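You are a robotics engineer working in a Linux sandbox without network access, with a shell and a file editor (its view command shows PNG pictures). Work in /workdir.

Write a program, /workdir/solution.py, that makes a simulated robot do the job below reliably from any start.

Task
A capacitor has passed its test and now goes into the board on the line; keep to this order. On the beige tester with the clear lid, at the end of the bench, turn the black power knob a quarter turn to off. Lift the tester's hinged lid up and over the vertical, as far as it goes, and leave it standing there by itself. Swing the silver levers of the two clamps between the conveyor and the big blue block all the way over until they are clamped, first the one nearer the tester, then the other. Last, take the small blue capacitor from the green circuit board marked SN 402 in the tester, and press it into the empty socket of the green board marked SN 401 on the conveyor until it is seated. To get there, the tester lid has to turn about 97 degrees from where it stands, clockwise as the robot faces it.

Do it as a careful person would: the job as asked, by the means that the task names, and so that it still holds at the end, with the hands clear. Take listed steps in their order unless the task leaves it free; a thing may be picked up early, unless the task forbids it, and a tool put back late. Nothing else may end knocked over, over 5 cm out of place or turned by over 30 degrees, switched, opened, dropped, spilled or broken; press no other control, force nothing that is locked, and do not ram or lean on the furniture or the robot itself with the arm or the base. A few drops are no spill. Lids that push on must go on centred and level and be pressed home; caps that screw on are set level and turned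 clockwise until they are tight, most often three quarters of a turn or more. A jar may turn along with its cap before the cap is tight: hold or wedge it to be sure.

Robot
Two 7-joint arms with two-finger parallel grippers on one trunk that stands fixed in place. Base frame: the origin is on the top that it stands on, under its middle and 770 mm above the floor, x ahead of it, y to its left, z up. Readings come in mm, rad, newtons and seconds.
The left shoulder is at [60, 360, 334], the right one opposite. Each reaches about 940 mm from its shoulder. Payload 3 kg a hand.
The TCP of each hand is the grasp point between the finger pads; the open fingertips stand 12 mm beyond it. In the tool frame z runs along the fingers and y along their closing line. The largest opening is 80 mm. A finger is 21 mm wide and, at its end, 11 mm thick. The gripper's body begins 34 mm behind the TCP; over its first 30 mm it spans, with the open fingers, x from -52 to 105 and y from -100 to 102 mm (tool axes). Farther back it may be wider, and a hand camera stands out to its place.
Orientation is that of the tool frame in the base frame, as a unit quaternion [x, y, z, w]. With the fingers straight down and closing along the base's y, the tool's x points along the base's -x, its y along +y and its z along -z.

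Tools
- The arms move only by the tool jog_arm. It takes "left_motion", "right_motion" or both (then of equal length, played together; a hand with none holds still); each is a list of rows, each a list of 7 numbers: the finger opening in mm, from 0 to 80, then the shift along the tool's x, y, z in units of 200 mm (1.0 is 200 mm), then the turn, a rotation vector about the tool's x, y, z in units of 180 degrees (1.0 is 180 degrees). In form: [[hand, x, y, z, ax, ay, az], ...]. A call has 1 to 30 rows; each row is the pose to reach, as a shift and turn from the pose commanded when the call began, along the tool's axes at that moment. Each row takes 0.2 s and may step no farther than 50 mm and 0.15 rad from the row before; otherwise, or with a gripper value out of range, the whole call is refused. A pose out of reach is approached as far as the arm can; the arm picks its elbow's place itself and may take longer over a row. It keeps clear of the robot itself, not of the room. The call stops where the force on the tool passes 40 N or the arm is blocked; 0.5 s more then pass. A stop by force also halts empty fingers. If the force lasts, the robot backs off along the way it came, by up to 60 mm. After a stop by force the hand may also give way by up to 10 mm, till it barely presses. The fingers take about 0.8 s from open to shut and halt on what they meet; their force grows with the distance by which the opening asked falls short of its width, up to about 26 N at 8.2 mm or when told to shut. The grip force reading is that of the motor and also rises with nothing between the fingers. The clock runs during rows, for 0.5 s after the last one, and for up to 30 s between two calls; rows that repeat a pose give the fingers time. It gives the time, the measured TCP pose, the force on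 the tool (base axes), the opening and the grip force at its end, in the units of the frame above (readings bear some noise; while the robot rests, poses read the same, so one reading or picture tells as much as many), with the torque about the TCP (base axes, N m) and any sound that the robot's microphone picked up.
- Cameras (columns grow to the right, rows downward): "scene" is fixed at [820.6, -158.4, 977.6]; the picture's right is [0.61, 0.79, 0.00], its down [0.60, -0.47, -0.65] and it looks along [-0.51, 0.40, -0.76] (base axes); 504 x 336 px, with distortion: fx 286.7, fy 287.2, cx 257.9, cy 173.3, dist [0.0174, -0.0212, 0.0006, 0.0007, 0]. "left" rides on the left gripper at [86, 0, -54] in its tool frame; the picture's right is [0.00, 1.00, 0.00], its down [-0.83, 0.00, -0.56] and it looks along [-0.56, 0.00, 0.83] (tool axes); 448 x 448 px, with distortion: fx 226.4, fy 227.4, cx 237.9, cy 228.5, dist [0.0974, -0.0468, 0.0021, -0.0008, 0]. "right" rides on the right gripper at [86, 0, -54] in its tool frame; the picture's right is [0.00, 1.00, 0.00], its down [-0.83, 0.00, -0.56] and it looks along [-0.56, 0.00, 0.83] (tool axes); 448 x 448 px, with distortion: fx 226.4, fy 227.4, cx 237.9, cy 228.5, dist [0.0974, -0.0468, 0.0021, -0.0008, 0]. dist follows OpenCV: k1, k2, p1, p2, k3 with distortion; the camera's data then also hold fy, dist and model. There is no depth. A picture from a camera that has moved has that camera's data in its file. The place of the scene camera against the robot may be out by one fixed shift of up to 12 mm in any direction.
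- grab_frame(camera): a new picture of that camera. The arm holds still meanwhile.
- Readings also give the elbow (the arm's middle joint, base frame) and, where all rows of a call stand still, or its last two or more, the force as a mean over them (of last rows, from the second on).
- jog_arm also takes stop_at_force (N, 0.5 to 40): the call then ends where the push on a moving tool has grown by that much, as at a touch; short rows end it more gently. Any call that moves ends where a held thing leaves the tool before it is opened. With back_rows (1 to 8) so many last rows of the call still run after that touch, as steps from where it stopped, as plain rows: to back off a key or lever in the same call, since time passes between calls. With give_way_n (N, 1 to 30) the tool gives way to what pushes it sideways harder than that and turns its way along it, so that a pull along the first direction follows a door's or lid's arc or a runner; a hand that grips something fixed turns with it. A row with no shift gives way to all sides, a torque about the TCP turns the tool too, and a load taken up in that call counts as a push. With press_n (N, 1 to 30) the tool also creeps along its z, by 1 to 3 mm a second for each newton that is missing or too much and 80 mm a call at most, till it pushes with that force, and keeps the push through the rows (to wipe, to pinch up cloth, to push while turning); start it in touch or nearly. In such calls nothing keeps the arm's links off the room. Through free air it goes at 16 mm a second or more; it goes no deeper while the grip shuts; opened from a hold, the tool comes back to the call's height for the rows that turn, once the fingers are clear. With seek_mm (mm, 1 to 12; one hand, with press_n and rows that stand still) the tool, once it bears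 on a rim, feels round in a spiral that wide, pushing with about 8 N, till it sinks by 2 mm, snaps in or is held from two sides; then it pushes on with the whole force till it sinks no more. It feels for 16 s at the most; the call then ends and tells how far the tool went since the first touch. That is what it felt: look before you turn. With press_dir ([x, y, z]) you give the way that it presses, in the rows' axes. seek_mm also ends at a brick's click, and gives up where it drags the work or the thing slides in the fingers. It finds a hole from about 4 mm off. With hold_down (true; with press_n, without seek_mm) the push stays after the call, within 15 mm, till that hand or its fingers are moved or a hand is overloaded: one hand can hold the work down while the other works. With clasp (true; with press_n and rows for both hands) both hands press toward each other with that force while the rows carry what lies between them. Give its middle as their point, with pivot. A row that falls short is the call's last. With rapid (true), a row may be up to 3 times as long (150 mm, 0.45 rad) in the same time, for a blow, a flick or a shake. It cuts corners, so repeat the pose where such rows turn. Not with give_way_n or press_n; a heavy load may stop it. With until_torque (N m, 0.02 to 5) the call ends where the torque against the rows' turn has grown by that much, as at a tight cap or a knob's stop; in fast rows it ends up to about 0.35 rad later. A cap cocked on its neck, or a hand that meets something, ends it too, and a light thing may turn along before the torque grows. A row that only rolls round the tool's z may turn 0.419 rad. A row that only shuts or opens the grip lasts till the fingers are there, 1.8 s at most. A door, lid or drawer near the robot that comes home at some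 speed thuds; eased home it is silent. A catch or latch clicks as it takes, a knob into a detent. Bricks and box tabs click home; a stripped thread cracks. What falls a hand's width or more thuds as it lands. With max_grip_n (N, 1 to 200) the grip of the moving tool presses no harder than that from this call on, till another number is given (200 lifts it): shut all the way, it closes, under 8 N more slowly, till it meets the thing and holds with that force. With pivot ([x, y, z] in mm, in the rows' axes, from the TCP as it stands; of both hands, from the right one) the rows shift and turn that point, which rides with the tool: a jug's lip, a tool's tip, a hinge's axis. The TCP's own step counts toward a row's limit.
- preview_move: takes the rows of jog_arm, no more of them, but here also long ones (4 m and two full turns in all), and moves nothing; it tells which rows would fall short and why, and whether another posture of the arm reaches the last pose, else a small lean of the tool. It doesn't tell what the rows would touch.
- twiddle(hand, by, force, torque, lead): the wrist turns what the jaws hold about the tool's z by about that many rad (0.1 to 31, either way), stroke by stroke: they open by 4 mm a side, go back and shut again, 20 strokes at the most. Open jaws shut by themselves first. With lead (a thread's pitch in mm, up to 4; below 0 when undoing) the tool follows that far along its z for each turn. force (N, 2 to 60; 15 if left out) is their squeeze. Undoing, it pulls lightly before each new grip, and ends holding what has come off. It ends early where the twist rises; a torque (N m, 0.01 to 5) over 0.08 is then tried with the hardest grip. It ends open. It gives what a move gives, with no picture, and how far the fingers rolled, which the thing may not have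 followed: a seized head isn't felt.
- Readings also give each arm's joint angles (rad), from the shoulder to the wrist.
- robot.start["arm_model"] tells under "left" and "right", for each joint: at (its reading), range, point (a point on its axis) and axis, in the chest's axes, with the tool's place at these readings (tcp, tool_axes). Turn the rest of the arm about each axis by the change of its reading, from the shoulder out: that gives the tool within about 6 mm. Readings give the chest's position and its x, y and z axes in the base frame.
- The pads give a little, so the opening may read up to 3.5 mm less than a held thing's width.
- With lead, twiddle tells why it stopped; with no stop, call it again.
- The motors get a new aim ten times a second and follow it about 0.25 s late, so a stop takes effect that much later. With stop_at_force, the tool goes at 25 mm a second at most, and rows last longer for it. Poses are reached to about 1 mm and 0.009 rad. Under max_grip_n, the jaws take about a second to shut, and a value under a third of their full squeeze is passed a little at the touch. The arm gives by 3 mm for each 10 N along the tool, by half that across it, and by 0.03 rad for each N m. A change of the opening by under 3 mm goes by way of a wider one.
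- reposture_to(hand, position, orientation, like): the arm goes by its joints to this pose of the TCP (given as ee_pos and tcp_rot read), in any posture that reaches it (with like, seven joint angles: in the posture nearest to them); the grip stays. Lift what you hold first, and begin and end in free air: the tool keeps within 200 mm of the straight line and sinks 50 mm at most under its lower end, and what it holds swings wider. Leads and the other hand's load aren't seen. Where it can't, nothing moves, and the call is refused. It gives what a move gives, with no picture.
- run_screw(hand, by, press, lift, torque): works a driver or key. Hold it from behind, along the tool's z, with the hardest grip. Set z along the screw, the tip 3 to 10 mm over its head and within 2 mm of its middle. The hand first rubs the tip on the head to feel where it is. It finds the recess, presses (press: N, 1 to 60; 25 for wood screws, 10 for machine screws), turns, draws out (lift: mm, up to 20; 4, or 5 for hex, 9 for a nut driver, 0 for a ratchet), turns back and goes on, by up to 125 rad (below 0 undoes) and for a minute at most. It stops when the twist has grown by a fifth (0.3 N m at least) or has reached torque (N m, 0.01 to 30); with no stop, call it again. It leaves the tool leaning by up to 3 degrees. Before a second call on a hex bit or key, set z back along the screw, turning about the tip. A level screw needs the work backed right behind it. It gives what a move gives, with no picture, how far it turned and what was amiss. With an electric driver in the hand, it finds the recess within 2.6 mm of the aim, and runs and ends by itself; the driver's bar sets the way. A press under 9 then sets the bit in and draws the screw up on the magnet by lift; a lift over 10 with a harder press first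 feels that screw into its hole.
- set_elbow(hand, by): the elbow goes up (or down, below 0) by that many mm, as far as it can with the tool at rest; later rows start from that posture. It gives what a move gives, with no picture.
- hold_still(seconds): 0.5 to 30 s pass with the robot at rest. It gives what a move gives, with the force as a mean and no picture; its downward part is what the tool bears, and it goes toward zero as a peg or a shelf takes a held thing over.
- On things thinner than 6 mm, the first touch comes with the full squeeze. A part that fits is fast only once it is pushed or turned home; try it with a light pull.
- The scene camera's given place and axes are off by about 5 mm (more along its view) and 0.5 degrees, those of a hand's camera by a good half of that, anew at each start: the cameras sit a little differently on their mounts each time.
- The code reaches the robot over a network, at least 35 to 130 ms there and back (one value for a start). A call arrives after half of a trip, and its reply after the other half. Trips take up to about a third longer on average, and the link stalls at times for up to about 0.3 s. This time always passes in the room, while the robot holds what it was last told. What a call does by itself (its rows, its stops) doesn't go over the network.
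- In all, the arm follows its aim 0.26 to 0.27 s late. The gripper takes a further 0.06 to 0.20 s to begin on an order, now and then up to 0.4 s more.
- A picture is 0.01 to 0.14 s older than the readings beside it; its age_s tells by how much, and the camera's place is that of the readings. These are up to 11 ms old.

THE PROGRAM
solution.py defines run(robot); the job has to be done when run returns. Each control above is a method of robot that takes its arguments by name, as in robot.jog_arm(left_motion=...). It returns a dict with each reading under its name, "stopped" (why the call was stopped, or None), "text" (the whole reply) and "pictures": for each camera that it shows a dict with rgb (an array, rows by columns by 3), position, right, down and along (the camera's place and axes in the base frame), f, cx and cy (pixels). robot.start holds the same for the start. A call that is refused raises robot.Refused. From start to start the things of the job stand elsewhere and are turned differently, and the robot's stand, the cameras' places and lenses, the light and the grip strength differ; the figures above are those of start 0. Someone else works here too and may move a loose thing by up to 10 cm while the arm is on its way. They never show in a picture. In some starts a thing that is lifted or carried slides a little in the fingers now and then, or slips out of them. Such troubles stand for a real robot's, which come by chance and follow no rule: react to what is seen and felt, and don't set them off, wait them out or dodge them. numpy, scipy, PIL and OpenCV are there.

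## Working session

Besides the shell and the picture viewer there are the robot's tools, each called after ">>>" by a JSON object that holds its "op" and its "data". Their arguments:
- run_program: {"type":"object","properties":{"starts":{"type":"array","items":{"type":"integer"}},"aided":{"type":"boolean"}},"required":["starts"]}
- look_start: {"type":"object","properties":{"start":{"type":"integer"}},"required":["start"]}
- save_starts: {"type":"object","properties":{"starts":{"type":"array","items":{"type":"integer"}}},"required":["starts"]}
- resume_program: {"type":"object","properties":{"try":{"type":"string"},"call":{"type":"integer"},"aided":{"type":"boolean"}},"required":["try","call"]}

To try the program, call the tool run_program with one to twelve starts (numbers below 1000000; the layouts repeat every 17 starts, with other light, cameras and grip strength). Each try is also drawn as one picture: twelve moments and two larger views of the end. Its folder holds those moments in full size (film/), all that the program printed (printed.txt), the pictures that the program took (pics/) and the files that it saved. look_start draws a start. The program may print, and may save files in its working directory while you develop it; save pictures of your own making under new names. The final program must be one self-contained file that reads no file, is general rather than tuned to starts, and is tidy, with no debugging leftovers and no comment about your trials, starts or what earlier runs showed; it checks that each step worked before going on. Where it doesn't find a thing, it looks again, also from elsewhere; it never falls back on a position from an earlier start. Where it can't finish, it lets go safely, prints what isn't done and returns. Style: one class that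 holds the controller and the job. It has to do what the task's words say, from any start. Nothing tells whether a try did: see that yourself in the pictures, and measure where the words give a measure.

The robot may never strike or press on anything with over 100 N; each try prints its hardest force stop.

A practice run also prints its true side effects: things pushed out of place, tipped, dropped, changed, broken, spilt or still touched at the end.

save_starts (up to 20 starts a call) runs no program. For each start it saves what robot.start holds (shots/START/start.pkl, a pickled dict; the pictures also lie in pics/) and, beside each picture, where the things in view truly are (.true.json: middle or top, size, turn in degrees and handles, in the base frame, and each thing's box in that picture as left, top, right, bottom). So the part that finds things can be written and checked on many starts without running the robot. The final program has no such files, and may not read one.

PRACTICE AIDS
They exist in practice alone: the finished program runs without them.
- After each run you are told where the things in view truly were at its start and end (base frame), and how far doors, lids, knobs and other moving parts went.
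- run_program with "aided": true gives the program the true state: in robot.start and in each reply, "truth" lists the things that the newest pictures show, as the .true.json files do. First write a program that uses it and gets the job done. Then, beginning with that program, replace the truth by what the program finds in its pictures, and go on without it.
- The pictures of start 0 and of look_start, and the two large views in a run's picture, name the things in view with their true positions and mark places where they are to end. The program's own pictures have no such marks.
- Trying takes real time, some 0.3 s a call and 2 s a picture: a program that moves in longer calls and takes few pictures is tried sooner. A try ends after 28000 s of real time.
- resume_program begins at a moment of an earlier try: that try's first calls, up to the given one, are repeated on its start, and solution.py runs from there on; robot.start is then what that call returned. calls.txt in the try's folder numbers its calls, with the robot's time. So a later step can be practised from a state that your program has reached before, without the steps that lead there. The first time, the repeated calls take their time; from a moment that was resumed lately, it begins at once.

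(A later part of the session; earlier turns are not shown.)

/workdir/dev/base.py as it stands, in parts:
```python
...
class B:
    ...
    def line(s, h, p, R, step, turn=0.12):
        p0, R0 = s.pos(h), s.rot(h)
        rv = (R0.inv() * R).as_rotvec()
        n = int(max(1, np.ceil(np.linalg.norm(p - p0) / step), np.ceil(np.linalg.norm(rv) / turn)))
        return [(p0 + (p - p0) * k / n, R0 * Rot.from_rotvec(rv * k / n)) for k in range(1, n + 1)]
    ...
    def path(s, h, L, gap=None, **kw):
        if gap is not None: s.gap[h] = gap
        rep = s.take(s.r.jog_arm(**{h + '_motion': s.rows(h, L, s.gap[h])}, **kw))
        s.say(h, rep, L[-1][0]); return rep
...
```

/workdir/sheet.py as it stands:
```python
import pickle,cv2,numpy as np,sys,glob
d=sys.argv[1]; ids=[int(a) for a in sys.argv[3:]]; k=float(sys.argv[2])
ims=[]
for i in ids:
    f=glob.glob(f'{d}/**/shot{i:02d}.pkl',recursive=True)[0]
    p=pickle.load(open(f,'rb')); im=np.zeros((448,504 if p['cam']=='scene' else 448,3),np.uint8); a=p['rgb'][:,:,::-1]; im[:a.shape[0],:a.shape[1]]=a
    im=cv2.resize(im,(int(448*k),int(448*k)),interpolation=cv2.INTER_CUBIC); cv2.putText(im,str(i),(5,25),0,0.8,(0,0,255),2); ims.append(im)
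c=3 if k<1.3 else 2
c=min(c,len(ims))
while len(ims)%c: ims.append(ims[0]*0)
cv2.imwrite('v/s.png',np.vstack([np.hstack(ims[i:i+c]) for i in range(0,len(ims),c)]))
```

View /workdir/v/s.png

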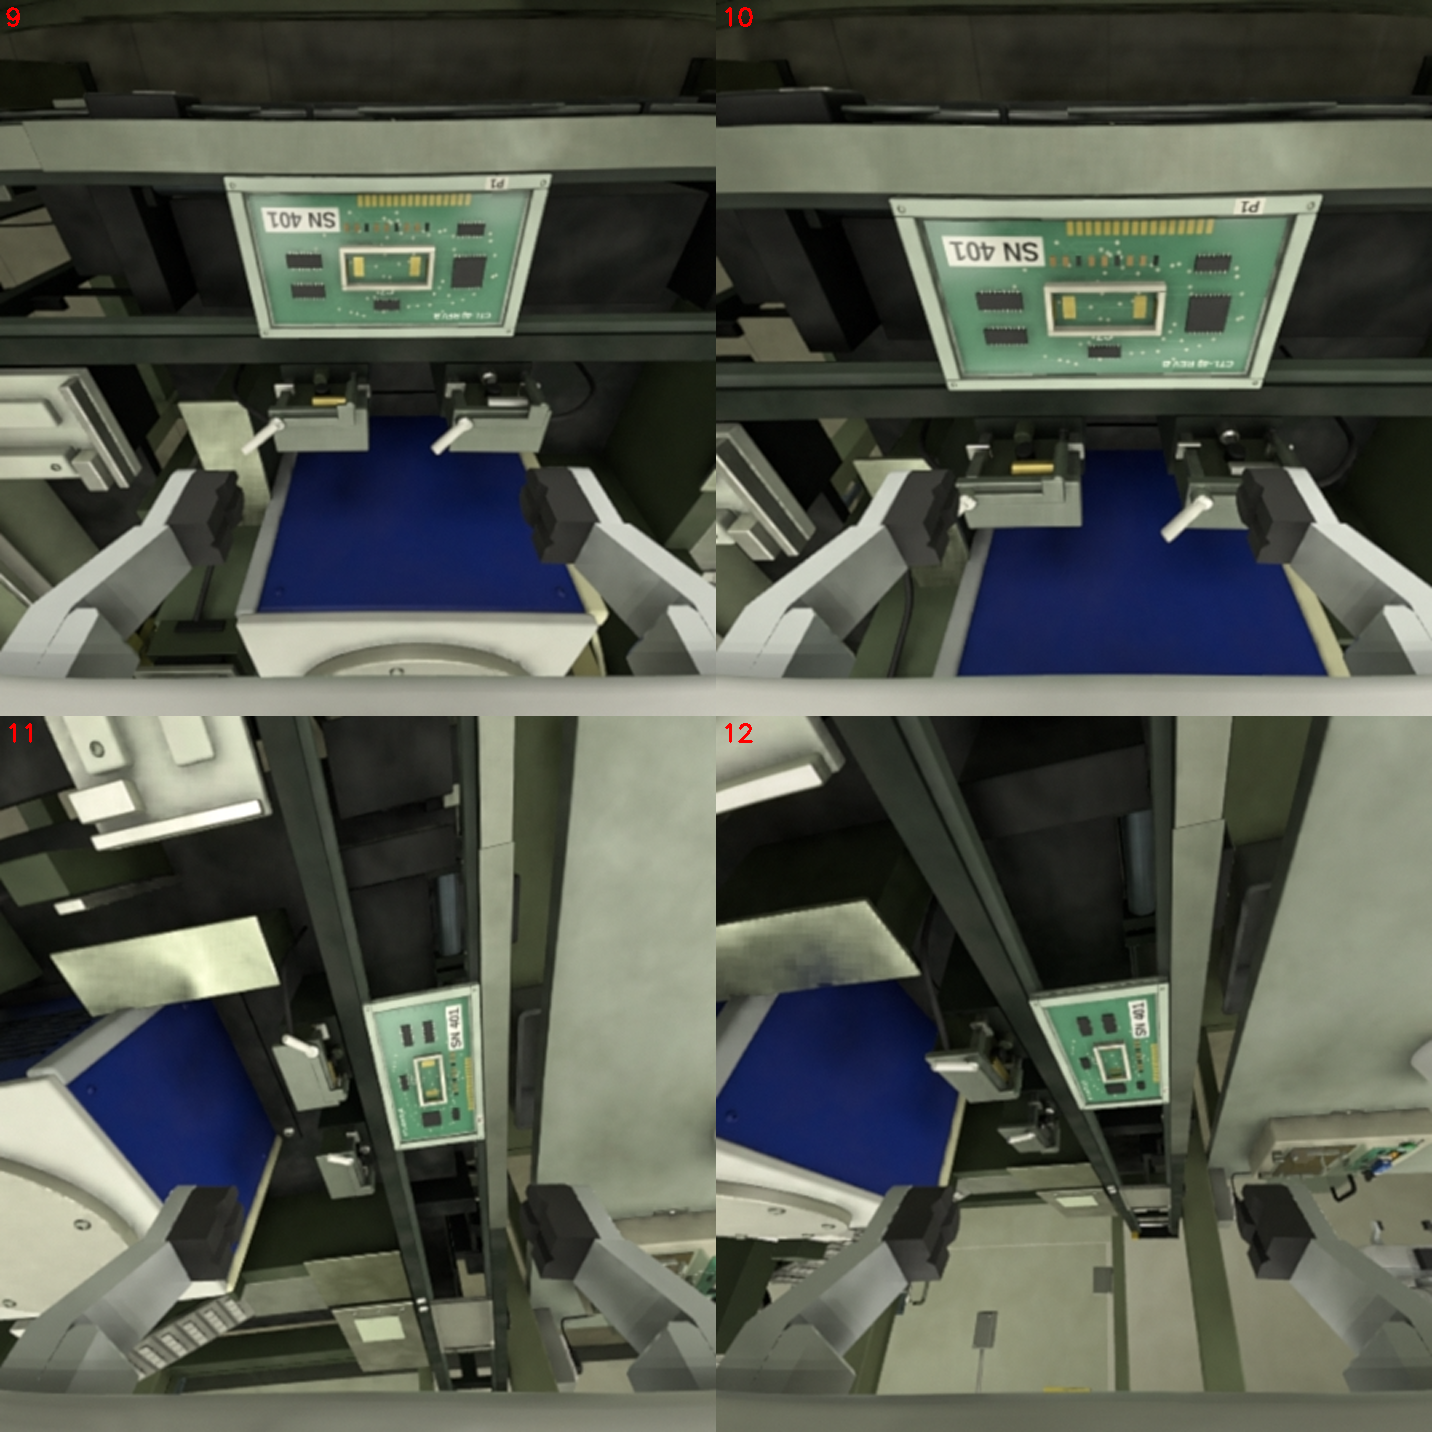

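View /workdir/runs/002_start0/film.png

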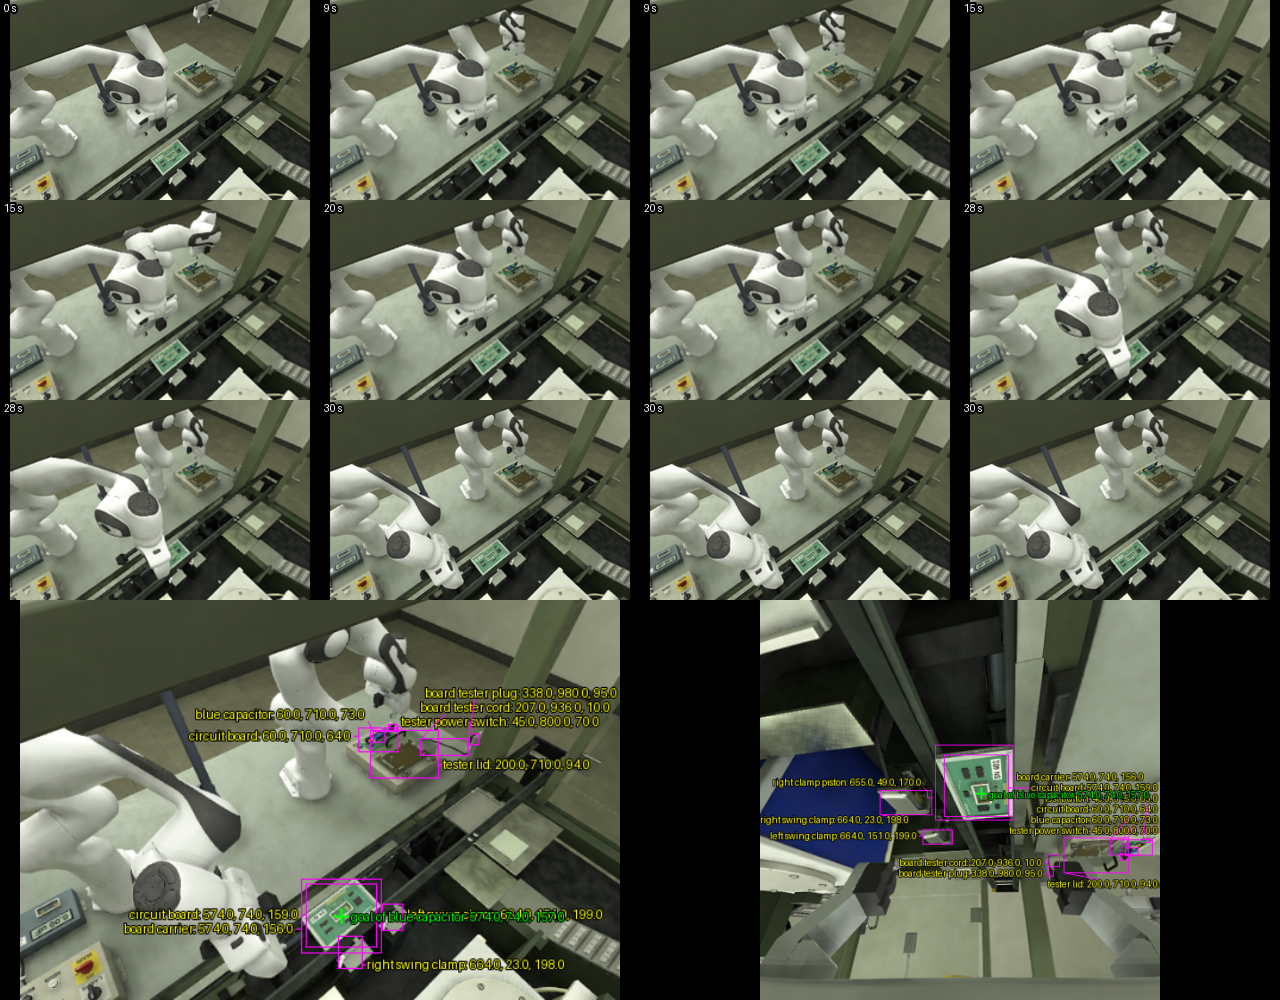

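```bash
cd /workdir; cat > dev/cam.py <<'E'
import pickle,cv2,numpy as np,glob
np.set_printoptions(precision=2, suppress=True, linewidth=160)
def load(d,i):
    if isinstance(d,int): d=glob.glob(f'/workdir/runs/{d:03d}_*')[0]
    return pickle.load(open(f'{d}/shot{i:02d}.pkl','rb'))
def Rm(p): return np.array([p['right'],p['down'],p['along']],float)
def K(p): return np.array([[p['f'],0,p['cx']],[0,p['fy'],p['cy']],[0,0,1.]])
def proj(p,X):
    X=np.asarray(X,float); c=(X-p['position'])@Rm(p).T
    x=c[...,0]/c[...,2]; y=c[...,1]/c[...,2]; k1,k2,p1,p2,k3=p['dist']; r=x*x+y*y
    f=1+k1*r+k2*r*r+k3*r**3
    return np.stack([p['f']*(x*f+2*p1*x*y+p2*(r+2*x*x))+p['cx'],p['fy']*(y*f+p1*(r+2*y*y)+2*p2*x*y)+p['cy']],-1)
def ray(p,uv):
    n=cv2.undistortPoints(np.array(uv,float).reshape(-1,1,2),K(p),np.array(p['dist'],float)).reshape(-1,2)
    d=np.c_[n,np.ones(len(n))]@Rm(p); return d/np.linalg.norm(d,axis=1,keepdims=True)
def onz(p,uv,z):
    d=ray(p,uv); return p['position']+d*((z-p['position'][2])/d[:,2:])
def tri(obs):
    A=np.zeros((3,3));b=np.zeros(3)
    for p,uv in obs:
        d=ray(p,uv)[0]; M=np.eye(3)-np.outer(d,d); A+=M; b+=M@p['position']
    X=np.linalg.solve(A,b); return X,[np.round(np.linalg.norm(proj(p,X)-uv),1) for p,uv in obs]
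def ortho(p,x0,x1,y0,y1,z,k=4,grid=10):
    xs=np.arange(x0,x1,1/k); ys=np.arange(y0,y1,1/k)
    X=np.stack([*np.meshgrid(xs,ys,indexing='ij'),np.full((len(xs),len(ys)),z)],-1)
    uv=proj(p,X).astype(np.float32)
    im=cv2.remap(p['rgb'][:,:,::-1].copy(),uv[...,0],uv[...,1],cv2.INTER_CUBIC)
    if grid:
        for x in range(int(np.ceil(x0/grid)*grid),int(x1),grid):
            r=int((x-x0)*k); cv2.line(im,(0,r),(8,r),(0,0,255)); 
            if x%(2*grid)==0: cv2.putText(im,str(x),(9,r+4),0,0.4,(0,0,255))
            for y in range(int(np.ceil(y0/grid)*grid),int(y1),grid): im[r,int((y-y0)*k)]=(0,0,255)
        for y in range(int(np.ceil(y0/grid)*grid),int(y1),grid):
            c=int((y-y0)*k); cv2.line(im,(c,0),(c,8),(0,0,255))
            if y%(2*grid)==0: cv2.putText(im,str(y),(c-10,20),0,0.4,(0,0,255))
    return im
E
cat > t.py <<'E'
import sys; sys.path.insert(0,'dev')
from cam import *
L=lambda i:load(2,i)
k=1.6
print('block top corner -y',tri([(L(9),np.array([238,617])/k),(L(11),np.array([30,1074-716])/k)]))
print('block top corner +y',tri([(L(9),np.array([598,617])/k),(L(11),np.array([228,1294-716])/k)]))
print('lever tip R',tri([(L(9),np.array([245,450])/k),(L(11),np.array([284,1040-716])/k),(L(12),np.array([934-716,1069-716])/k)]))
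print('lever hub R',tri([(L(9),np.array([278,424])/k),(L(11),np.array([313,1052-716])/k),(L(12),np.array([972-716,1069-716])/k)]))
print('lever tip L',tri([(L(9),np.array([435,452])/k),(L(10),np.array([1166-716,540])/k),(L(11),np.array([328,1157-716])/k)]))
print('lever hub L',tri([(L(9),np.array([466,424])/k),(L(10),np.array([1204-716,503])/k),(L(11),np.array([349,1162-716])/k)]))
print('post',tri([(L(4),np.array([540-448,752-448])),(L(5),np.array([1075-896,695-448]))]))
a=ortho(L(9),520,720,-40,200,157,4); b=ortho(L(9),630,710,-40,200,212,4)
cv2.imwrite('v/a.png',np.vstack([a,b]))
a=ortho(L(1),0,130,590,840,61,4); b=ortho(L(0),110,310,590,840,105,4)
cv2.imwrite('v/b.png',np.vstack([a,b]))
E
python3 t.py
```

```text
block top corner -y (array([833.83, -44.09, 246.38]), [np.float64(2.1), np.float64(2.6)])
block top corner +y (array([817.47, 236.82, 251.1 ]), [np.float64(2.0), np.float64(1.3)])
lever tip R (array([680.6 , -21.15, 212.03]), [np.float64(1.2), np.float64(0.9), np.float64(1.2)])
lever hub R (array([666.94,  -0.72, 200.47]), [np.float64(0.7), np.float64(1.1), np.float64(0.9)])
lever tip L (array([681.72, 105.82, 211.44]), [np.float64(0.3), np.float64(2.0), np.float64(1.2)])
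lever hub L (array([666.96, 126.9 , 200.06]), [np.float64(0.3), np.float64(1.3), np.float64(0.8)])
post (array([386.81, 829.01,  81.62]), [np.float64(13.9), np.float64(9.4)])
```

View /workdir/v/a.png

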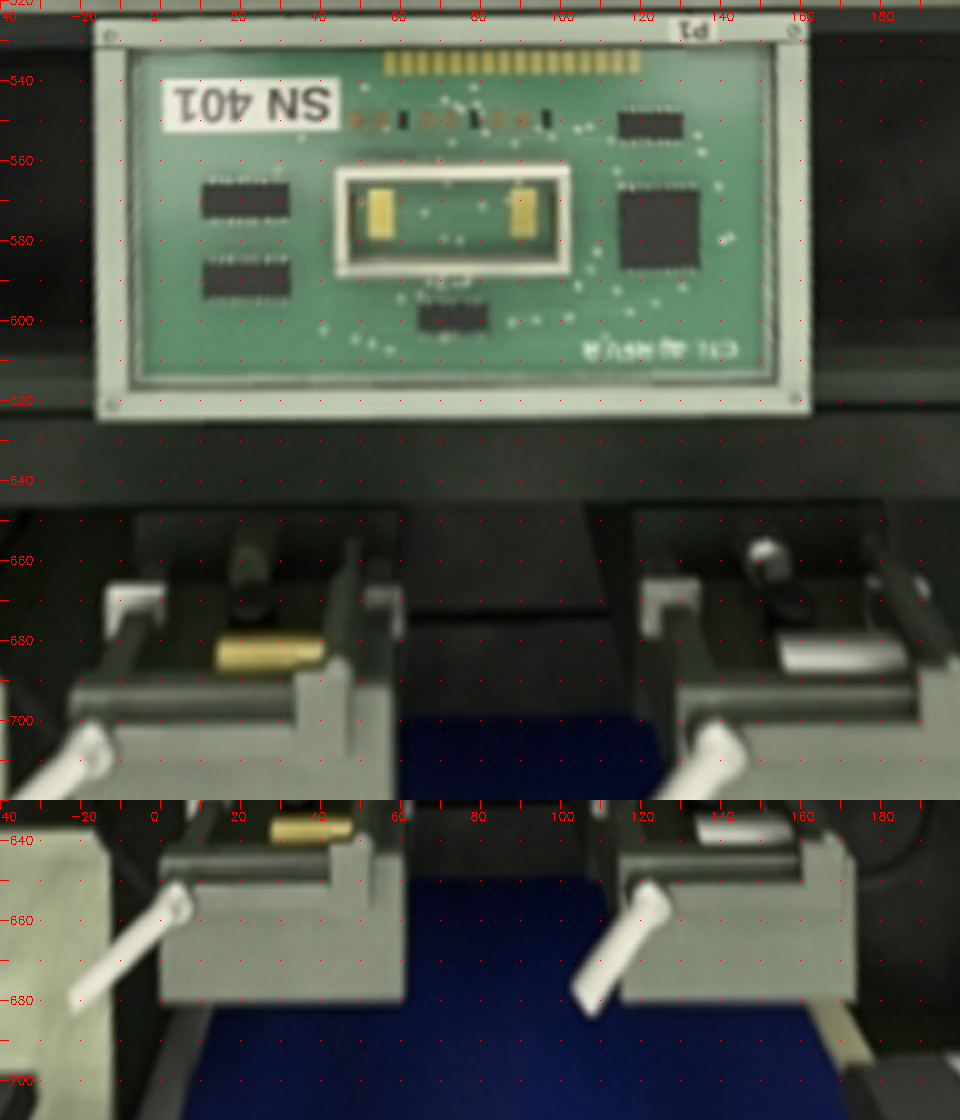

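View /workdir/v/b.png

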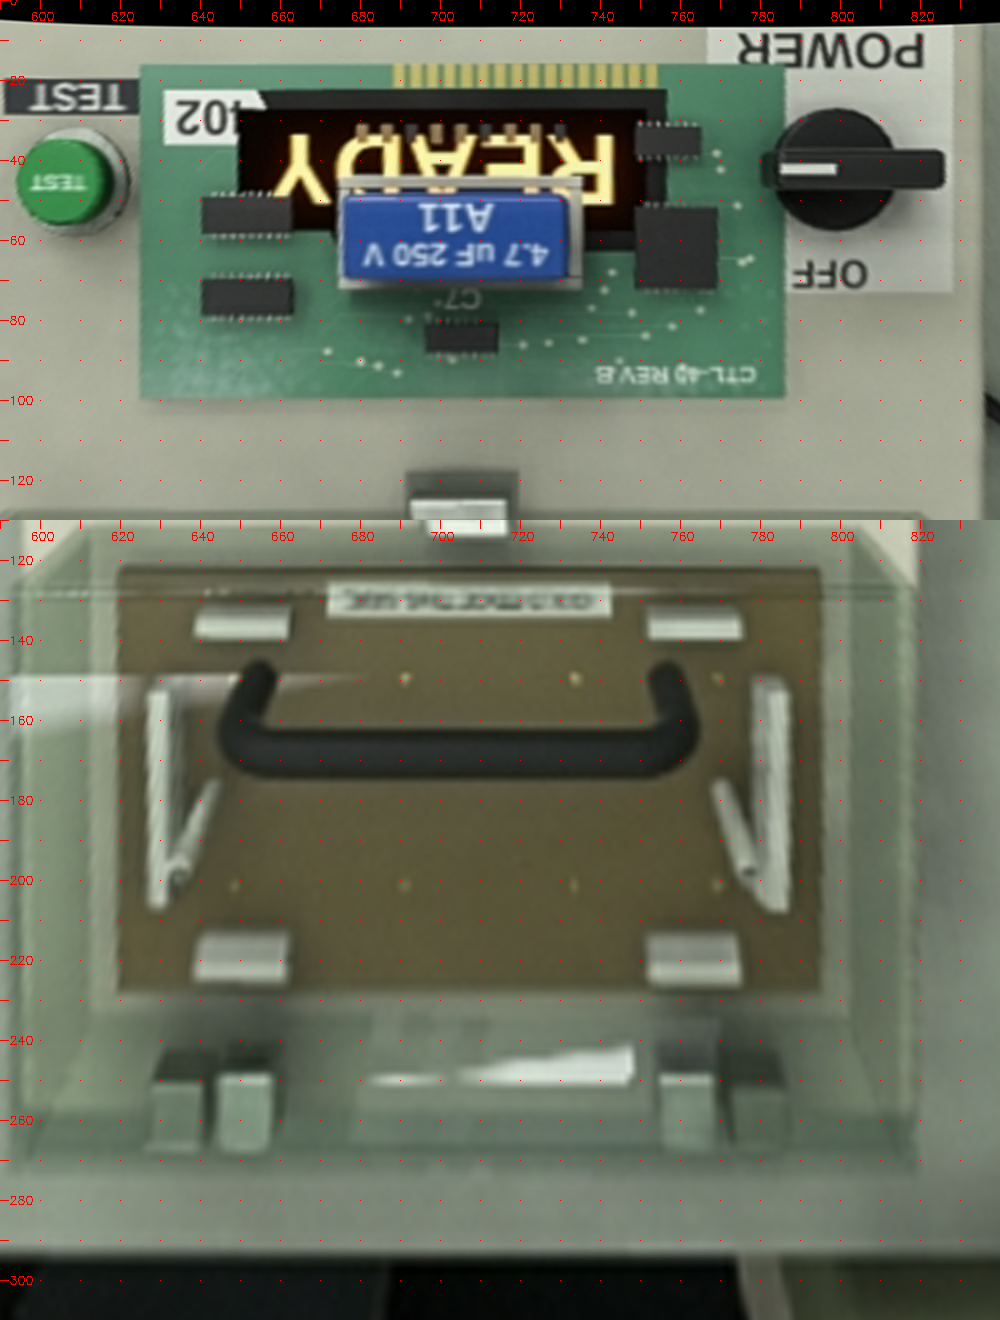

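```bash
cd /workdir; cat > dev/base.py <<'E'
import numpy as np, cv2, pickle
from scipy.spatial.transform import Rotation as Rot
np.set_printoptions(precision=1, suppress=True, linewidth=160)
DOWN = Rot.from_quat([0, 1, 0, 0])
def ori(yaw=0., pitch=0., roll=0.):
    return Rot.from_euler('z', yaw, degrees=True) * DOWN * Rot.from_euler('y', pitch, degrees=True) * Rot.from_euler('x', roll, degrees=True)
def RV(ax, deg): return Rot.from_rotvec(np.array(ax, float) * np.radians(deg))
class B:
    def __init__(s, robot):
        s.r = robot; s.last = dict(robot.start); s.n = 0
        s.gap = {h: (80. if s.last[h + '_finger_gap'] > 78 else s.last[h + '_finger_gap']) for h in ('left', 'right')}
        s.cmd = {h: (s.pos(h), s.rot(h)) for h in ('left', 'right')}
    def pos(s, h): return np.array(s.last[h + '_ee_pos'], float)
    def rot(s, h): return Rot.from_quat(s.last[h + '_tcp_rot'])
    def F(s, h): return np.array(s.last[h + '_force'], float)
    def take(s, rep):
        s.last.update(rep); return rep
    def line(s, h, p, R, step, turn=0.12):
        p0, R0 = s.cmd[h]
        rv = (R0.inv() * R).as_rotvec()
        n = int(max(1, np.ceil(np.linalg.norm(p - p0) / step), np.ceil(np.linalg.norm(rv) / turn)))
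        return [(p0 + (p - p0) * k / n, R0 * Rot.from_rotvec(rv * k / n)) for k in range(1, n + 1)]
    def go(s, h, p=None, R=None, gap=None, step=35., hold=1, **kw):
        p = s.cmd[h][0] if p is None else np.array(p, float); R = s.cmd[h][1] if R is None else R
        L = s.line(h, p, R, step)
        return s.path(h, L + [L[-1]] * hold, gap, **kw)
    def path(s, h, L, gap=None, **kw):
        if gap is not None: s.gap[h] = gap
        for i in range(0, len(L), 24):
            p0, R0 = s.cmd[h]; l = L[i:i + 24]
            rows = [[float(s.gap[h]), *map(float, R0.inv().apply(p - p0) / 200), *map(float, (R0.inv() * R).as_rotvec() / np.pi)] for p, R in l]
            rep = s.take(s.r.jog_arm(**{h + '_motion': rows}, **kw))
            s.cmd[h] = l[-1]
            if rep['stopped']: break
        s.say(h, rep, *L[-1])
        if rep['stopped'] or any(k in kw for k in ('press_n', 'give_way_n')): s.cmd[h] = (s.pos(h), s.rot(h))
        return rep
    def still(s, h, t=0.5):
        rep = s.take(s.r.hold_still(seconds=t)); s.say(h, rep, *s.cmd[h])
    def say(s, h, rep, p, R):
        ex = {k: v for k, v in rep.items() if not k.startswith(('left', 'right', 'chest')) and k not in ('t', 'text', 'stopped', 'pictures', 'truth')}
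        print(f"t={rep['t']:.1f}", h[0], s.pos(h), 'e', s.pos(h) - p, np.degrees((s.rot(h) * R.inv()).as_rotvec()), 'F', s.F(h), 'T', s.last[h + '_torque'], 'g', s.last[h + '_finger_gap'], s.last[h + '_grip_force'], rep['stopped'] or '', ex or '')
    def q(s, h): print('   q', s.last[h + '_joint angles'], s.last[h + '_elbow'])
    def snap(s, cam, tag=''):
        rep = s.take(s.r.grab_frame(camera=cam)); pic = rep['pictures'][cam]
        d = dict(pic); d['cam'] = cam; d['tag'] = tag; d['truth'] = rep.get('truth')
        for h in ('left', 'right'): d[h + '_p'] = s.pos(h); d[h + '_q'] = s.rot(h).as_quat(); d[h + '_gap'] = s.last[h + '_finger_gap']
        pickle.dump(d, open(f'shot{s.n:02d}.pkl', 'wb')); print('shot', s.n, cam, tag); s.n += 1
        return d
    def truth(s, name):
        for t in s.last['truth']:
            if t['name'] == name: return t
E
cat > dev/e2.py <<'E'
def run(robot):
    b = B(robot); h='left'
    k = np.array([45.,800,82])
    b.go(h, [45,800,250], ori(-90), 30); b.still(h); b.still(h); b.q(h)
    b.go(h, k+[0,0,40]); b.snap(h)
    b.go(h, k, step=10, stop_at_force=6); b.still(h); b.snap(h)
    b.go(h, gap=0, max_grip_n=15, hold=2); b.snap(h)
    for a in (-75,-60,-45,-30,-15,-5):
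        b.go(h, R=ori(a), hold=2)
    b.path(h, [(k, ori(a)) for a in np.arange(-4,12,1.)], until_torque=0.3); b.snap(h); print(b.truth('tester power switch'))
    b.go(h, R=ori(0), gap=30, hold=3)
    b.go(h, k+[0,0,130]); b.snap(h); b.q(h)
    H = np.array([150.,700,140]); P = np.array([287.,700,70]); H[2]=138
    b.go(h, H+[0,0,80], ori(90), 30); b.q(h); b.snap(h)
    b.go(h, H, step=10, stop_at_force=6); b.snap(h)
    b.go(h, gap=0, max_grip_n=200, hold=2)
    def pose(a): return P + RV([0,1,0],a).apply(H-P), RV([0,1,0],a*0.45)*ori(90)
    a0=0
    for a in (2,5,10,20,35,50,65,80,92):
        L=[pose(x) for x in np.linspace(a0,a,int((a-a0)/3)+2)[1:]]; b.path(h,L+[L[-1]]*2); a0=a
        if a in (50,92): b.snap(h); b.snap('scene'); print(b.truth('tester lid')); b.q(h)
    b.path(h,[pose(x) for x in np.arange(93,108,1.)], stop_at_force=6); b.snap(h); print(b.truth('tester lid'))
    b.go(h, gap=26, hold=3); b.snap(h)
    b.go(h, b.pos(h)-b.rot(h).apply([0,0,60]), step=15); b.snap(h)
    b.go(h, [300,650,380], ori(90)); b.snap(h)
    b.go(h, [100,700,330], ori(0), 80); b.snap(h); b.snap('scene'); b.q(h)
E
cat dev/base.py dev/e2.py > solution.py
```

```text
(no output)
```

>>> {"op": "run_program", "data": {"starts": [0], "aided": true}}

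```text
start 0: the program ran to its end; ended at 70 s after 50 calls; force stops 0; side effects: none; picture: runs/003_start0/film.png
truly, at the start (base frame, mm): tester power switch middle [45.0, 800.0, 70.0], turned to 90.0 degrees (shut 0.0, open 90.0); tester lid middle [200.0, 710.0, 94.0], turned to -0.0 degrees (shut 0.0, open 100.0); left swing clamp middle [664.0, 151.0, 199.0], turned to 0.0 degrees (shut 0.0, open 58.0); right swing clamp middle [664.0, 23.0, 198.0], turned to 0.0 degrees (shut 0.0, open 58.0); blue capacitor middle [60.0, 710.0, 73.0], turned -90.0 degrees; board SN 401 socket top [574.0, 74.0, 157.0], turned -90.0 degrees; circuit board middle [574.0, 74.0, 159.0], turned -90.0 degrees; board carrier middle [574.0, 74.0, 156.0], turned -90.0 degrees; circuit board middle [60.0, 710.0, 64.0], turned -90.0 degrees; test button middle [48.0, 615.0, 65.0], slid to -0.0 (shut 0.0, open 3.0)
truly, at the end (base frame, mm): tester power switch middle [45.0, 800.0, 70.0], turned to 9.1 degrees (shut 0.0, open 90.0); tester lid middle [326.0, 710.0, 152.0], turned to 100.0 degrees (shut 0.0, open 100.0); left swing clamp middle [664.0, 151.0, 199.0], turned to 0.0 degrees (shut 0.0, open 58.0); right swing clamp middle [664.0, 23.0, 198.0], turned to 0.0 degrees (shut 0.0, open 58.0); blue capacitor middle [74.0, 712.0, 73.0], turned -84.0 degrees; board SN 401 socket top [574.0, 74.0, 157.0], turned -90.0 degrees; circuit board middle [74.0, 712.0, 64.0], turned -84.0 degrees; circuit board middle [574.0, 74.0, 159.0], turned -90.0 degrees; board carrier middle [574.0, 74.0, 156.0], turned -90.0 degrees; test button middle [48.0, 615.0, 65.0], slid to -0.0 (shut 0.0, open 3.0); board tester cord middle [207.0, 936.0, 10.0]; board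 tester plug middle [338.0, 980.0, 95.0], turned -90.0 degrees
truly, parts that move: tester power switch turns from 0 (shut) to 90 (open) degrees: 90 at the start, 9.1 to 90 on the way, 9.1 at the end; tester lid turns from 0 (shut) to 100 (open) degrees: -0 at the start, -0 to 100 on the way, 100 at the end; left swing clamp turns from 0 (shut) to 58 (open) degrees: 0 at the start, 0 to 0 on the way, 0 at the end; right swing clamp turns from 0 (shut) to 58 (open) degrees: 0 at the start, 0 to 0 on the way, 0 at the end; test button slides from 0 (shut) to 3 (open) mm: -0 at the start, -0 to -0 on the way, -0 at the end
6 25.2  
t=49.8 l [211.4 700.6 204.6] e [-2.4  0.6  0.3] [-0.1  0.3 -0.1] F [-5.3  2.9  2.7] T [-0.16, 0.17, -0.09] g 9.6 25.7  
t=52.0 l [249.4 700.6 220.5] e [-1.6  0.6  1.8] [-0.2  0.3 -0.2] F [-4.3  1.7  5.6] T [-0.17, 0.21, -0.03] g 9.6 26.2  
shot 7 left 
shot 8 scene 
{'name': 'tester lid', 'centre': [248.0, 710.0, 152.0], 'handles': [[249.0, 710.0, 218.0]], 'moves': 'turns', 'axis': [0.0, 1.0, 0.0], 'pivot': [287.0, 710.0, 70.0], 'now': 49.2, 'shut_open': [0.0, 100.0]}
   q [-0.876, -0.169, -0.061, 2.552, -0.382, 1.038, 0.873] [74.7, 384.8, 662.8]
t=54.2 l [290.4 700.6 225.9] e [-0.3  0.6  3. ] [-0.1  0.2 -0.3] F [-2.7 -2.2  7.2] T [-0.13, 0.19, -0.05] g 9.6 26.0  
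t=56.6 l [331.2 700.5 219.3] e [1.  0.5 2.6] [-0.2  0.1 -0.2] F [-0.5  2.3  6.4] T [-0.32, 0.21, -0.04] g 9.6 26.0  
t=58.5 l [360.9 700.5 207.7] e [1.2 0.5 3.2] [-0.3  0.4 -0.1] F [1.5 1.8 3.5] T [-0.27, 0.14, -0.2] g 9.6 25.9  
shot 9 left 
shot 10 scene 
{'name': 'tester lid', 'centre': [314.0, 710.0, 157.0], 'handles': [[359.0, 710.0, 205.0]], 'moves': 'turns', 'axis': [0.0, 1.0, 0.0], 'pivot': [287.0, 710.0, 70.0], 'now': 91.8, 'shut_open': [0.0, 100.0]}
   q [-0.728, 0.23, 0.059, 2.112, -0.44, 1.431, 1.108] [175.9, 457.3, 623.6]
t=61.3 l [378.9 700.6 195.7] e [-13.2   0.6  14.6] [-0.3 -2.9 -0.3] F [2.2 1.6 1.6] T [-0.05, 0.05, -0.01] g 9.6 26.6 stopped in row 10 (left hand): the force on the tool changed by as much as was asked; the commanded pose now lies on the row's line, as far along as the tool got {'stopped in row 10 (left hand)': "the force on the tool changed by as much as was asked; the commanded pose now lies on the row's line, as far along as the tool got"}
shot 11 left 
{'name': 'tester lid', 'centre': [326.0, 710.0, 152.0], 'handles': [[378.0, 710.0, 193.0]], 'moves': 'turns', 'axis': [0.0, 1.0, 0.0], 'pivot': [287.0, 710.0, 70.0], 'now': 100.0, 'shut_open': [0.0, 100.0]}
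t=62.9 l [377.6 700.  193.3] e [-1.3 -0.6 -2.4] [0. 0. 0.] F [0.3 0.2 0.1] T [0.01, -0.04, -0.03] g 25.5 0.1  
shot 12 left 
t=64.5 l [418.3 700.4 232.6] e [-1.9  0.4 -2.9] [0.5 0.2 0.5] F [ 0.   0.1 -0.3] T [-0.02, 0.02, 0.0] g 25.5 0.1  
shot 13 left 
t=66.7 l [300.6 647.2 377.3] e [ 0.6 -2.8 -2.7] [0.5 0.3 0.1] F [-0.2 -0.9 -0.6] T [0.04, 0.01, -0.02] g 25.5 0.1  
shot 14 left 
t=70.3 l [ 98.3 697.5 328.7] e [-1.7 -2.5 -1.3] [0.6 0.1 0.5] F [ 0.4  0.2 -0.2] T [0.02, 0.0, 0.0] g 79.9 0.2  
shot 15 left 
shot 16 scene 
   q [-0.677, -0.864, -0.691, 2.67, -0.543, 1.248, -0.977] [-128.1, 275.2, 591.0]
```

```bash
cd /workdir; head -32 runs/003_start0/printed.txt | cut -c1-330; python3 sheet.py runs/003_start0 1 0 1 2 3 4 6 9 12 15
```

```text
t=3.6 l [ 45.2 798.5 250.2] e [ 0.2 -1.5  0.2] [-0.2 -0.   0.2] F [-0.1  0.7 -0.4] T [0.01, -0.01, 0.02] g 30.1 0.1  
t=4.6 l [ 45.2 798.5 250.3] e [ 0.2 -1.5  0.3] [-0.2 -0.   0.3] F [-0.3  0.7 -0.2] T [-0.03, 0.01, -0.01] g 30.1 0.0  
t=5.7 l [ 45.2 798.5 250.3] e [ 0.2 -1.5  0.3] [-0.2 -0.   0.3] F [0.3 0.3 0. ] T [0.0, 0.0, -0.01] g 30.1 0.1  
   q [-1.143, -0.234, -0.463, 2.532, -0.141, 0.827, -3.063] [24.1, 376.3, 660.7]
t=7.2 l [ 46.  800.  121.8] e [ 1.   0.  -0.2] [-0.2 -0.   0.3] F [-0.2  0.2 -0.7] T [0.0, 0.01, -0.01] g 30.1 0.0  
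shot 0 left 
t=9.7 l [ 45.4 800.   81.6] e [ 0.4  0.  -0.4] [-0.2 -0.   0.3] F [-0.7  0.2  0. ] T [0.01, -0.03, 0.0] g 30.1 0.0  
t=10.8 l [ 45.4 800.   81.6] e [ 0.4  0.  -0.4] [-0.2 -0.   0.3] F [0.  0.2 0.1] T [0.01, 0.0, 0.0] g 30.1 0.1  
shot 1 left 
t=13.0 l [ 44.9 800.   81.5] e [-0.1  0.  -0.5] [-0.2 -0.  -0. ] F [-0.4 -0.6  0.4] T [0.09, 0.02, 0.03] g 8.9 15.5  
shot 2 left 
t=14.6 l [ 44.9 800.1  81.6] e [-0.1  0.1 -0.4] [-0.2 -0.  -0.3] F [ 0.4 -0.7 -0.4] T [-0.03, 0.01, -0.26] g 13.4 16.4  
t=16.9 l [ 44.9 799.8  81.7] e [-0.1 -0.2 -0.3] [-0.3  0.  -0.3] F [-0.7 -0.7  0.2] T [0.02, 0.0, -0.24] g 15.8 14.8  
t=18.5 l [ 45.  799.6  81.8] e [ 0.  -0.4 -0.2] [-0.2 -0.2 -0.3] F [-0.5 -0.9 -1.4] T [0.1, 0.01, -0.29] g 17.4 16.4  
t=20.1 l [ 45.2 799.7  81.9] e [ 0.2 -0.3 -0.1] [-0.1 -0.1 -0.6] F [-0.7 -1.   0.6] T [0.01, -0.03, -0.26] g 17.4 16.4  
t=21.6 l [ 45.2 799.8  82. ] e [ 0.2 -0.2  0. ] [-0.2 -0.1 -0.4] F [ 0.3  0.3 -0.6] T [0.07, -0.04, -0.28] g 17.9 16.5  
t=23.0 l [ 45.4 799.7  82. ] e [ 0.4 -0.3  0. ] [-0.1 -0.2 -0.6] F [ 0.6  0.5 -0.1] T [-0.02, -0.02, -0.27] g 17.9 16.2  
t=28.4 l [ 45.4 799.9  82.1] e [ 0.4 -0.1  0.1] [-0.1 -0.2 -0.6] F [ 4.5  0.  -0.1] T [-0.01, 0.04, -0.28] g 17.7 15.5  
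shot 3 left 
{'name': 'tester power switch', 'centre': [45.0, 800.0, 70.0], 'handles': [[45.0, 800.0, 75.0]], 'moves': 'turns', 'axis': [0.0, 0.0, -1.0], 'pivot': [45.0, 800.0, 60.0], 'now': 10.4, 'shut_open': [0.0, 90.0]}
t=31.2 l [ 44.  799.8  82.1] e [-1.  -0.2  0.1] [ 0.2  0.1 -0.1] F [-0.2 -0.3 -1. ] T [0.0, 0.01, 0.0] g 29.8 0.1  
t=32.7 l [ 45.2 801.5 213.5] e [0.2 1.5 1.5] [0.3 0.1 0. ] F [ 0.3 -0.2  0.5] T [-0.01, -0.01, -0.01] g 29.8 0.0  
shot 4 left 
   q [-0.745, -0.201, -0.874, 2.56, -0.236, 0.721, -1.431] [9.8, 401.5, 655.8]
t=36.4 l [150.  700.1 218.6] e [0.  0.1 0.6] [0.1 0.1 0.2] F [-0.5 -0.3  0. ] T [0.01, -0.01, 0.01] g 29.8 0.0  
   q [-1.0, -0.445, -0.344, 2.829, -0.218, 0.745, 0.421] [2.5, 320.8, 653.7]
shot 5 left 
t=40.4 l [149.5 700.7 138.1] e [-0.5  0.7  0.1] [0.1 0.1 0. ] F [ 0.1 -0.1 -0.7] T [-0.04, 0.01, -0.02] g 29.8 0.1  
shot 6 left 
t=42.0 l [150.2 700.8 138.1] e [0.2 0.8 0.1] [0.1 0.1 0. ] F [3.5 0.4 0.4] T [-0.38, 0.01, -0.02] g 9.6 25.8  
t=43.1 l [150.6 700.8 139.5] e [-1.9  0.8 -3.2] [ 0.  -0.1  0. ] F [-2.7  2.4 -6.3] T [0.31, 0.1, 0.08] g 9.6 26.2  
t=44.5 l [154.  700.6 146.1] e [-2.4  0.6 -3.6] [-0.2  0.   0.2] F [-4.3  2.4 -6.6] T [0.24, 0.1, 0.01] g 9.6 25.9  
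```

View /workdir/v/s.png

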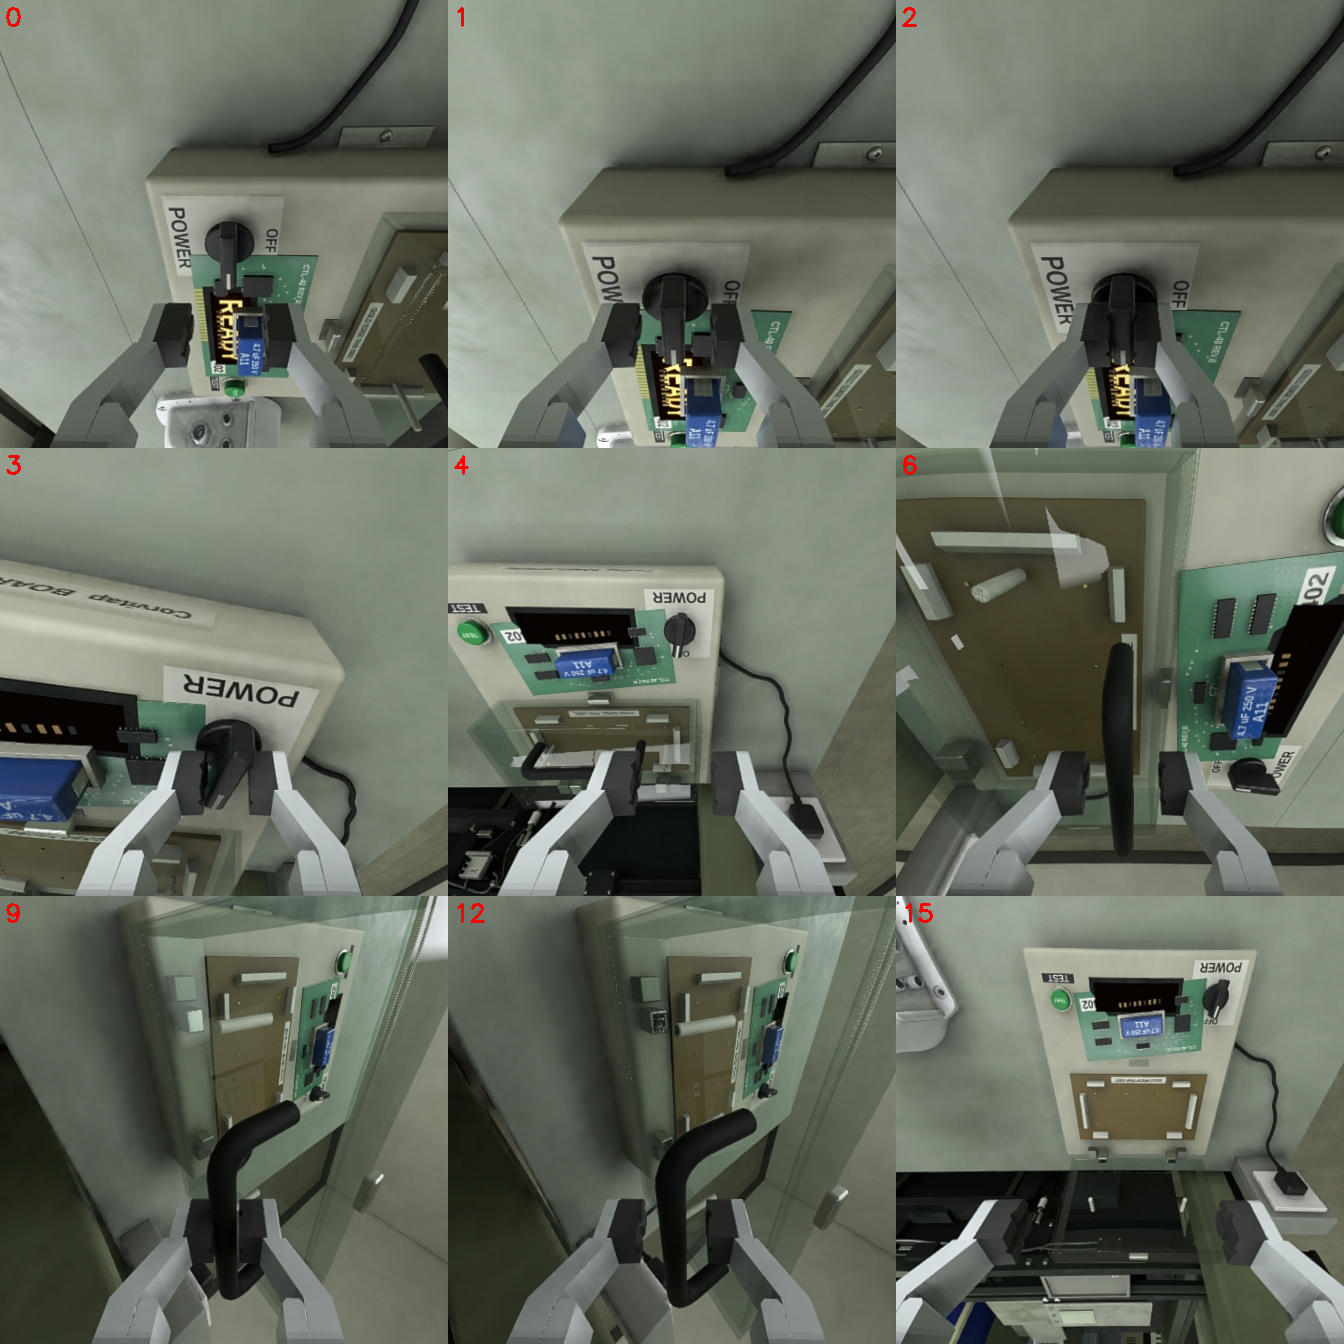

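```bash
cd /workdir; cat > t.py <<'E'
import sys; sys.path.insert(0,'dev')
from cam import *
for i in range(0,8):
    p=load(3,i); print(i,[(t['name'],t['centre'],t.get('yaw'),t.get('tilt'),t.get('foot_top_z')) for t in p['truth'] if t['name'] in('circuit board','blue capacitor') and t['centre'][1]>400])
E
python3 t.py; sed -n 33,36p runs/003_start0/printed.txt; python3 sheet.py runs/003_start0 1.5 8 10
```

```text
0 [('blue capacitor', [60.0, 710.0, 73.0], -90.0, 0, [62.0, 85.0]), ('circuit board', [60.0, 710.0, 64.0], -90.0, 0, [59.0, 68.0])]
1 [('blue capacitor', [60.0, 710.0, 73.0], -90.0, 0, [62.0, 85.0]), ('circuit board', [60.0, 710.0, 64.0], -90.0, 0, [59.0, 68.0])]
2 [('blue capacitor', [60.0, 710.0, 73.0], -90.0, 0, [62.0, 85.0]), ('circuit board', [60.0, 710.0, 64.0], -90.0, 0, [59.0, 68.0])]
3 [('blue capacitor', [73.0, 712.0, 73.0], -84.0, 0, [62.0, 84.0]), ('circuit board', [74.0, 712.0, 64.0], -84.0, 0, [59.0, 68.0])]
4 [('blue capacitor', [74.0, 712.0, 73.0], -84.0, 0, [62.0, 84.0]), ('circuit board', [74.0, 712.0, 64.0], -84.0, 0, [59.0, 68.0])]
5 [('blue capacitor', [74.0, 712.0, 73.0], -84.0, 0, [62.0, 84.0]), ('circuit board', [74.0, 712.0, 64.0], -84.0, 0, [59.0, 68.0])]
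6 [('blue capacitor', [74.0, 712.0, 73.0], -84.0, 0, [62.0, 84.0]), ('circuit board', [74.0, 712.0, 64.0], -84.0, 0, [59.0, 68.0])]
7 [('blue capacitor', [74.0, 712.0, 73.0], -84.0, 0, [62.0, 84.0]), ('circuit board', [74.0, 712.0, 64.0], -84.0, 0, [59.0, 68.0])]
t=45.9 l [162.7 700.8 159.8] e [-1.2  0.8 -1. ] [-0.1  0.4 -0.1] F [-2.   1.3 -3.3] T [-0.07, 0.14, 0.0] g 9.6 26.3  
t=47.6 l [180.1 700.7 180.5] e [-1.4  0.7 -0.3] [-0.1  0.2  0. ] F [-2.7  2.3 -1.5] T [0.33, 0.05, -0.01] g 9.6 25.2  
t=49.8 l [211.4 700.6 204.6] e [-2.4  0.6  0.3] [-0.1  0.3 -0.1] F [-5.3  2.9  2.7] T [-0.16, 0.17, -0.09] g 9.6 25.7  
t=52.0 l [249.4 700.6 220.5] e [-1.6  0.6  1.8] [-0.2  0.3 -0.2] F [-4.3  1.7  5.6] T [-0.17, 0.21, -0.03] g 9.6 26.2  
```

View /workdir/v/s.png

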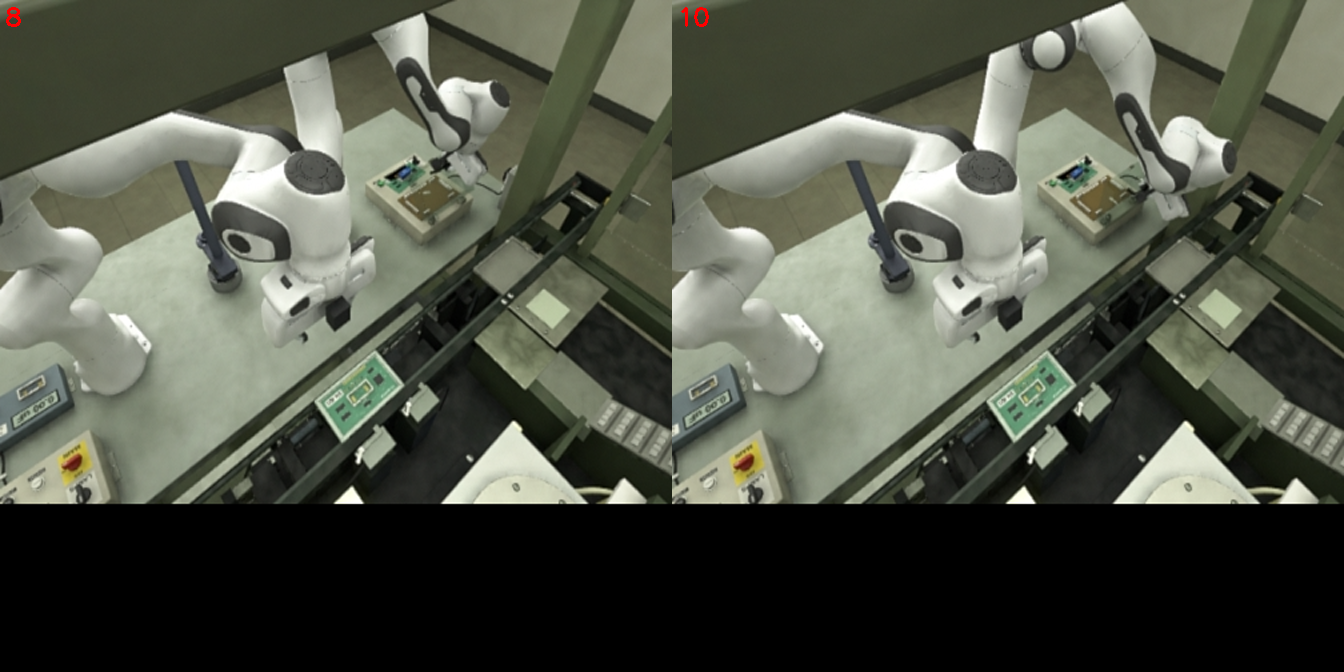

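```bash
cd /workdir; cat > dev/e3.py <<'E'
def run(robot):
    b = B(robot); h='right'
    b.go(h,[600,70,330],ori(0),20); b.snap(h)
    for name,P in (('left swing clamp',np.array([667.,126,216])),('right swing clamp',np.array([667.,-1,214.5]))):
        def pose(a): return P+RV([0,0,1],a).apply([19,0,0]), ori(a)
        p,R=pose(-56)
        b.go(h,p+[0,0,50],R,20); b.snap(h)
        b.go(h,p,step=10,stop_at_force=6); b.snap(h)
        b.go(h,gap=0,hold=2); a0=-56
        for a in (-50,-40,-25,-10,-4):
            L=[pose(x) for x in np.linspace(a0,a,int((a-a0)/3)+2)[1:]]; b.path(h,L+[L[-1]]*2); a0=a
        b.snap(h); print(b.truth(name)['now'])
        for a in (0,4,8,12):
            b.path(h,[pose(a)]*3); b.snap(h); print(b.truth(name)['now'])
        b.path(h,[pose(2)]*3,20)
        b.go(h,b.pos(h)+[0,0,60]); b.snap(h); print(b.truth(name)['now'])
    b.go(h,[600,70,330],ori(0),80); b.snap(h); print(b.last['truth'])
    b.go(h,[480,-200,400],ori(0),80)
    h='left'; b.snap(h)
    c=b.truth('blue capacitor'); C=np.array(c['centre']); C[2]=83; yaw=c['yaw']
    b.go(h,C+[0,0,80],ori(yaw),40); b.snap(h)
    b.go(h,C,step=10,stop_at_force=6); b.snap(h)
    b.go(h,gap=0,hold=2); b.snap(h)
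    for z in (2,4,7,10,15,30):
        b.go(h,C+[0,0,z],step=2,hold=3); b.snap(h); print([(t['centre'],t['tilt']) for t in b.last['truth'] if t['name'] in('circuit board','blue capacitor') and t['centre'][1]>400])
E
cat dev/base.py dev/e3.py > solution.py; tail -4 runs/003_start0/calls.txt
```

```text
47 66.8 s grab_frame
48 70.3 s jog_arm
49 70.4 s grab_frame
50 70.4 s grab_frame
```

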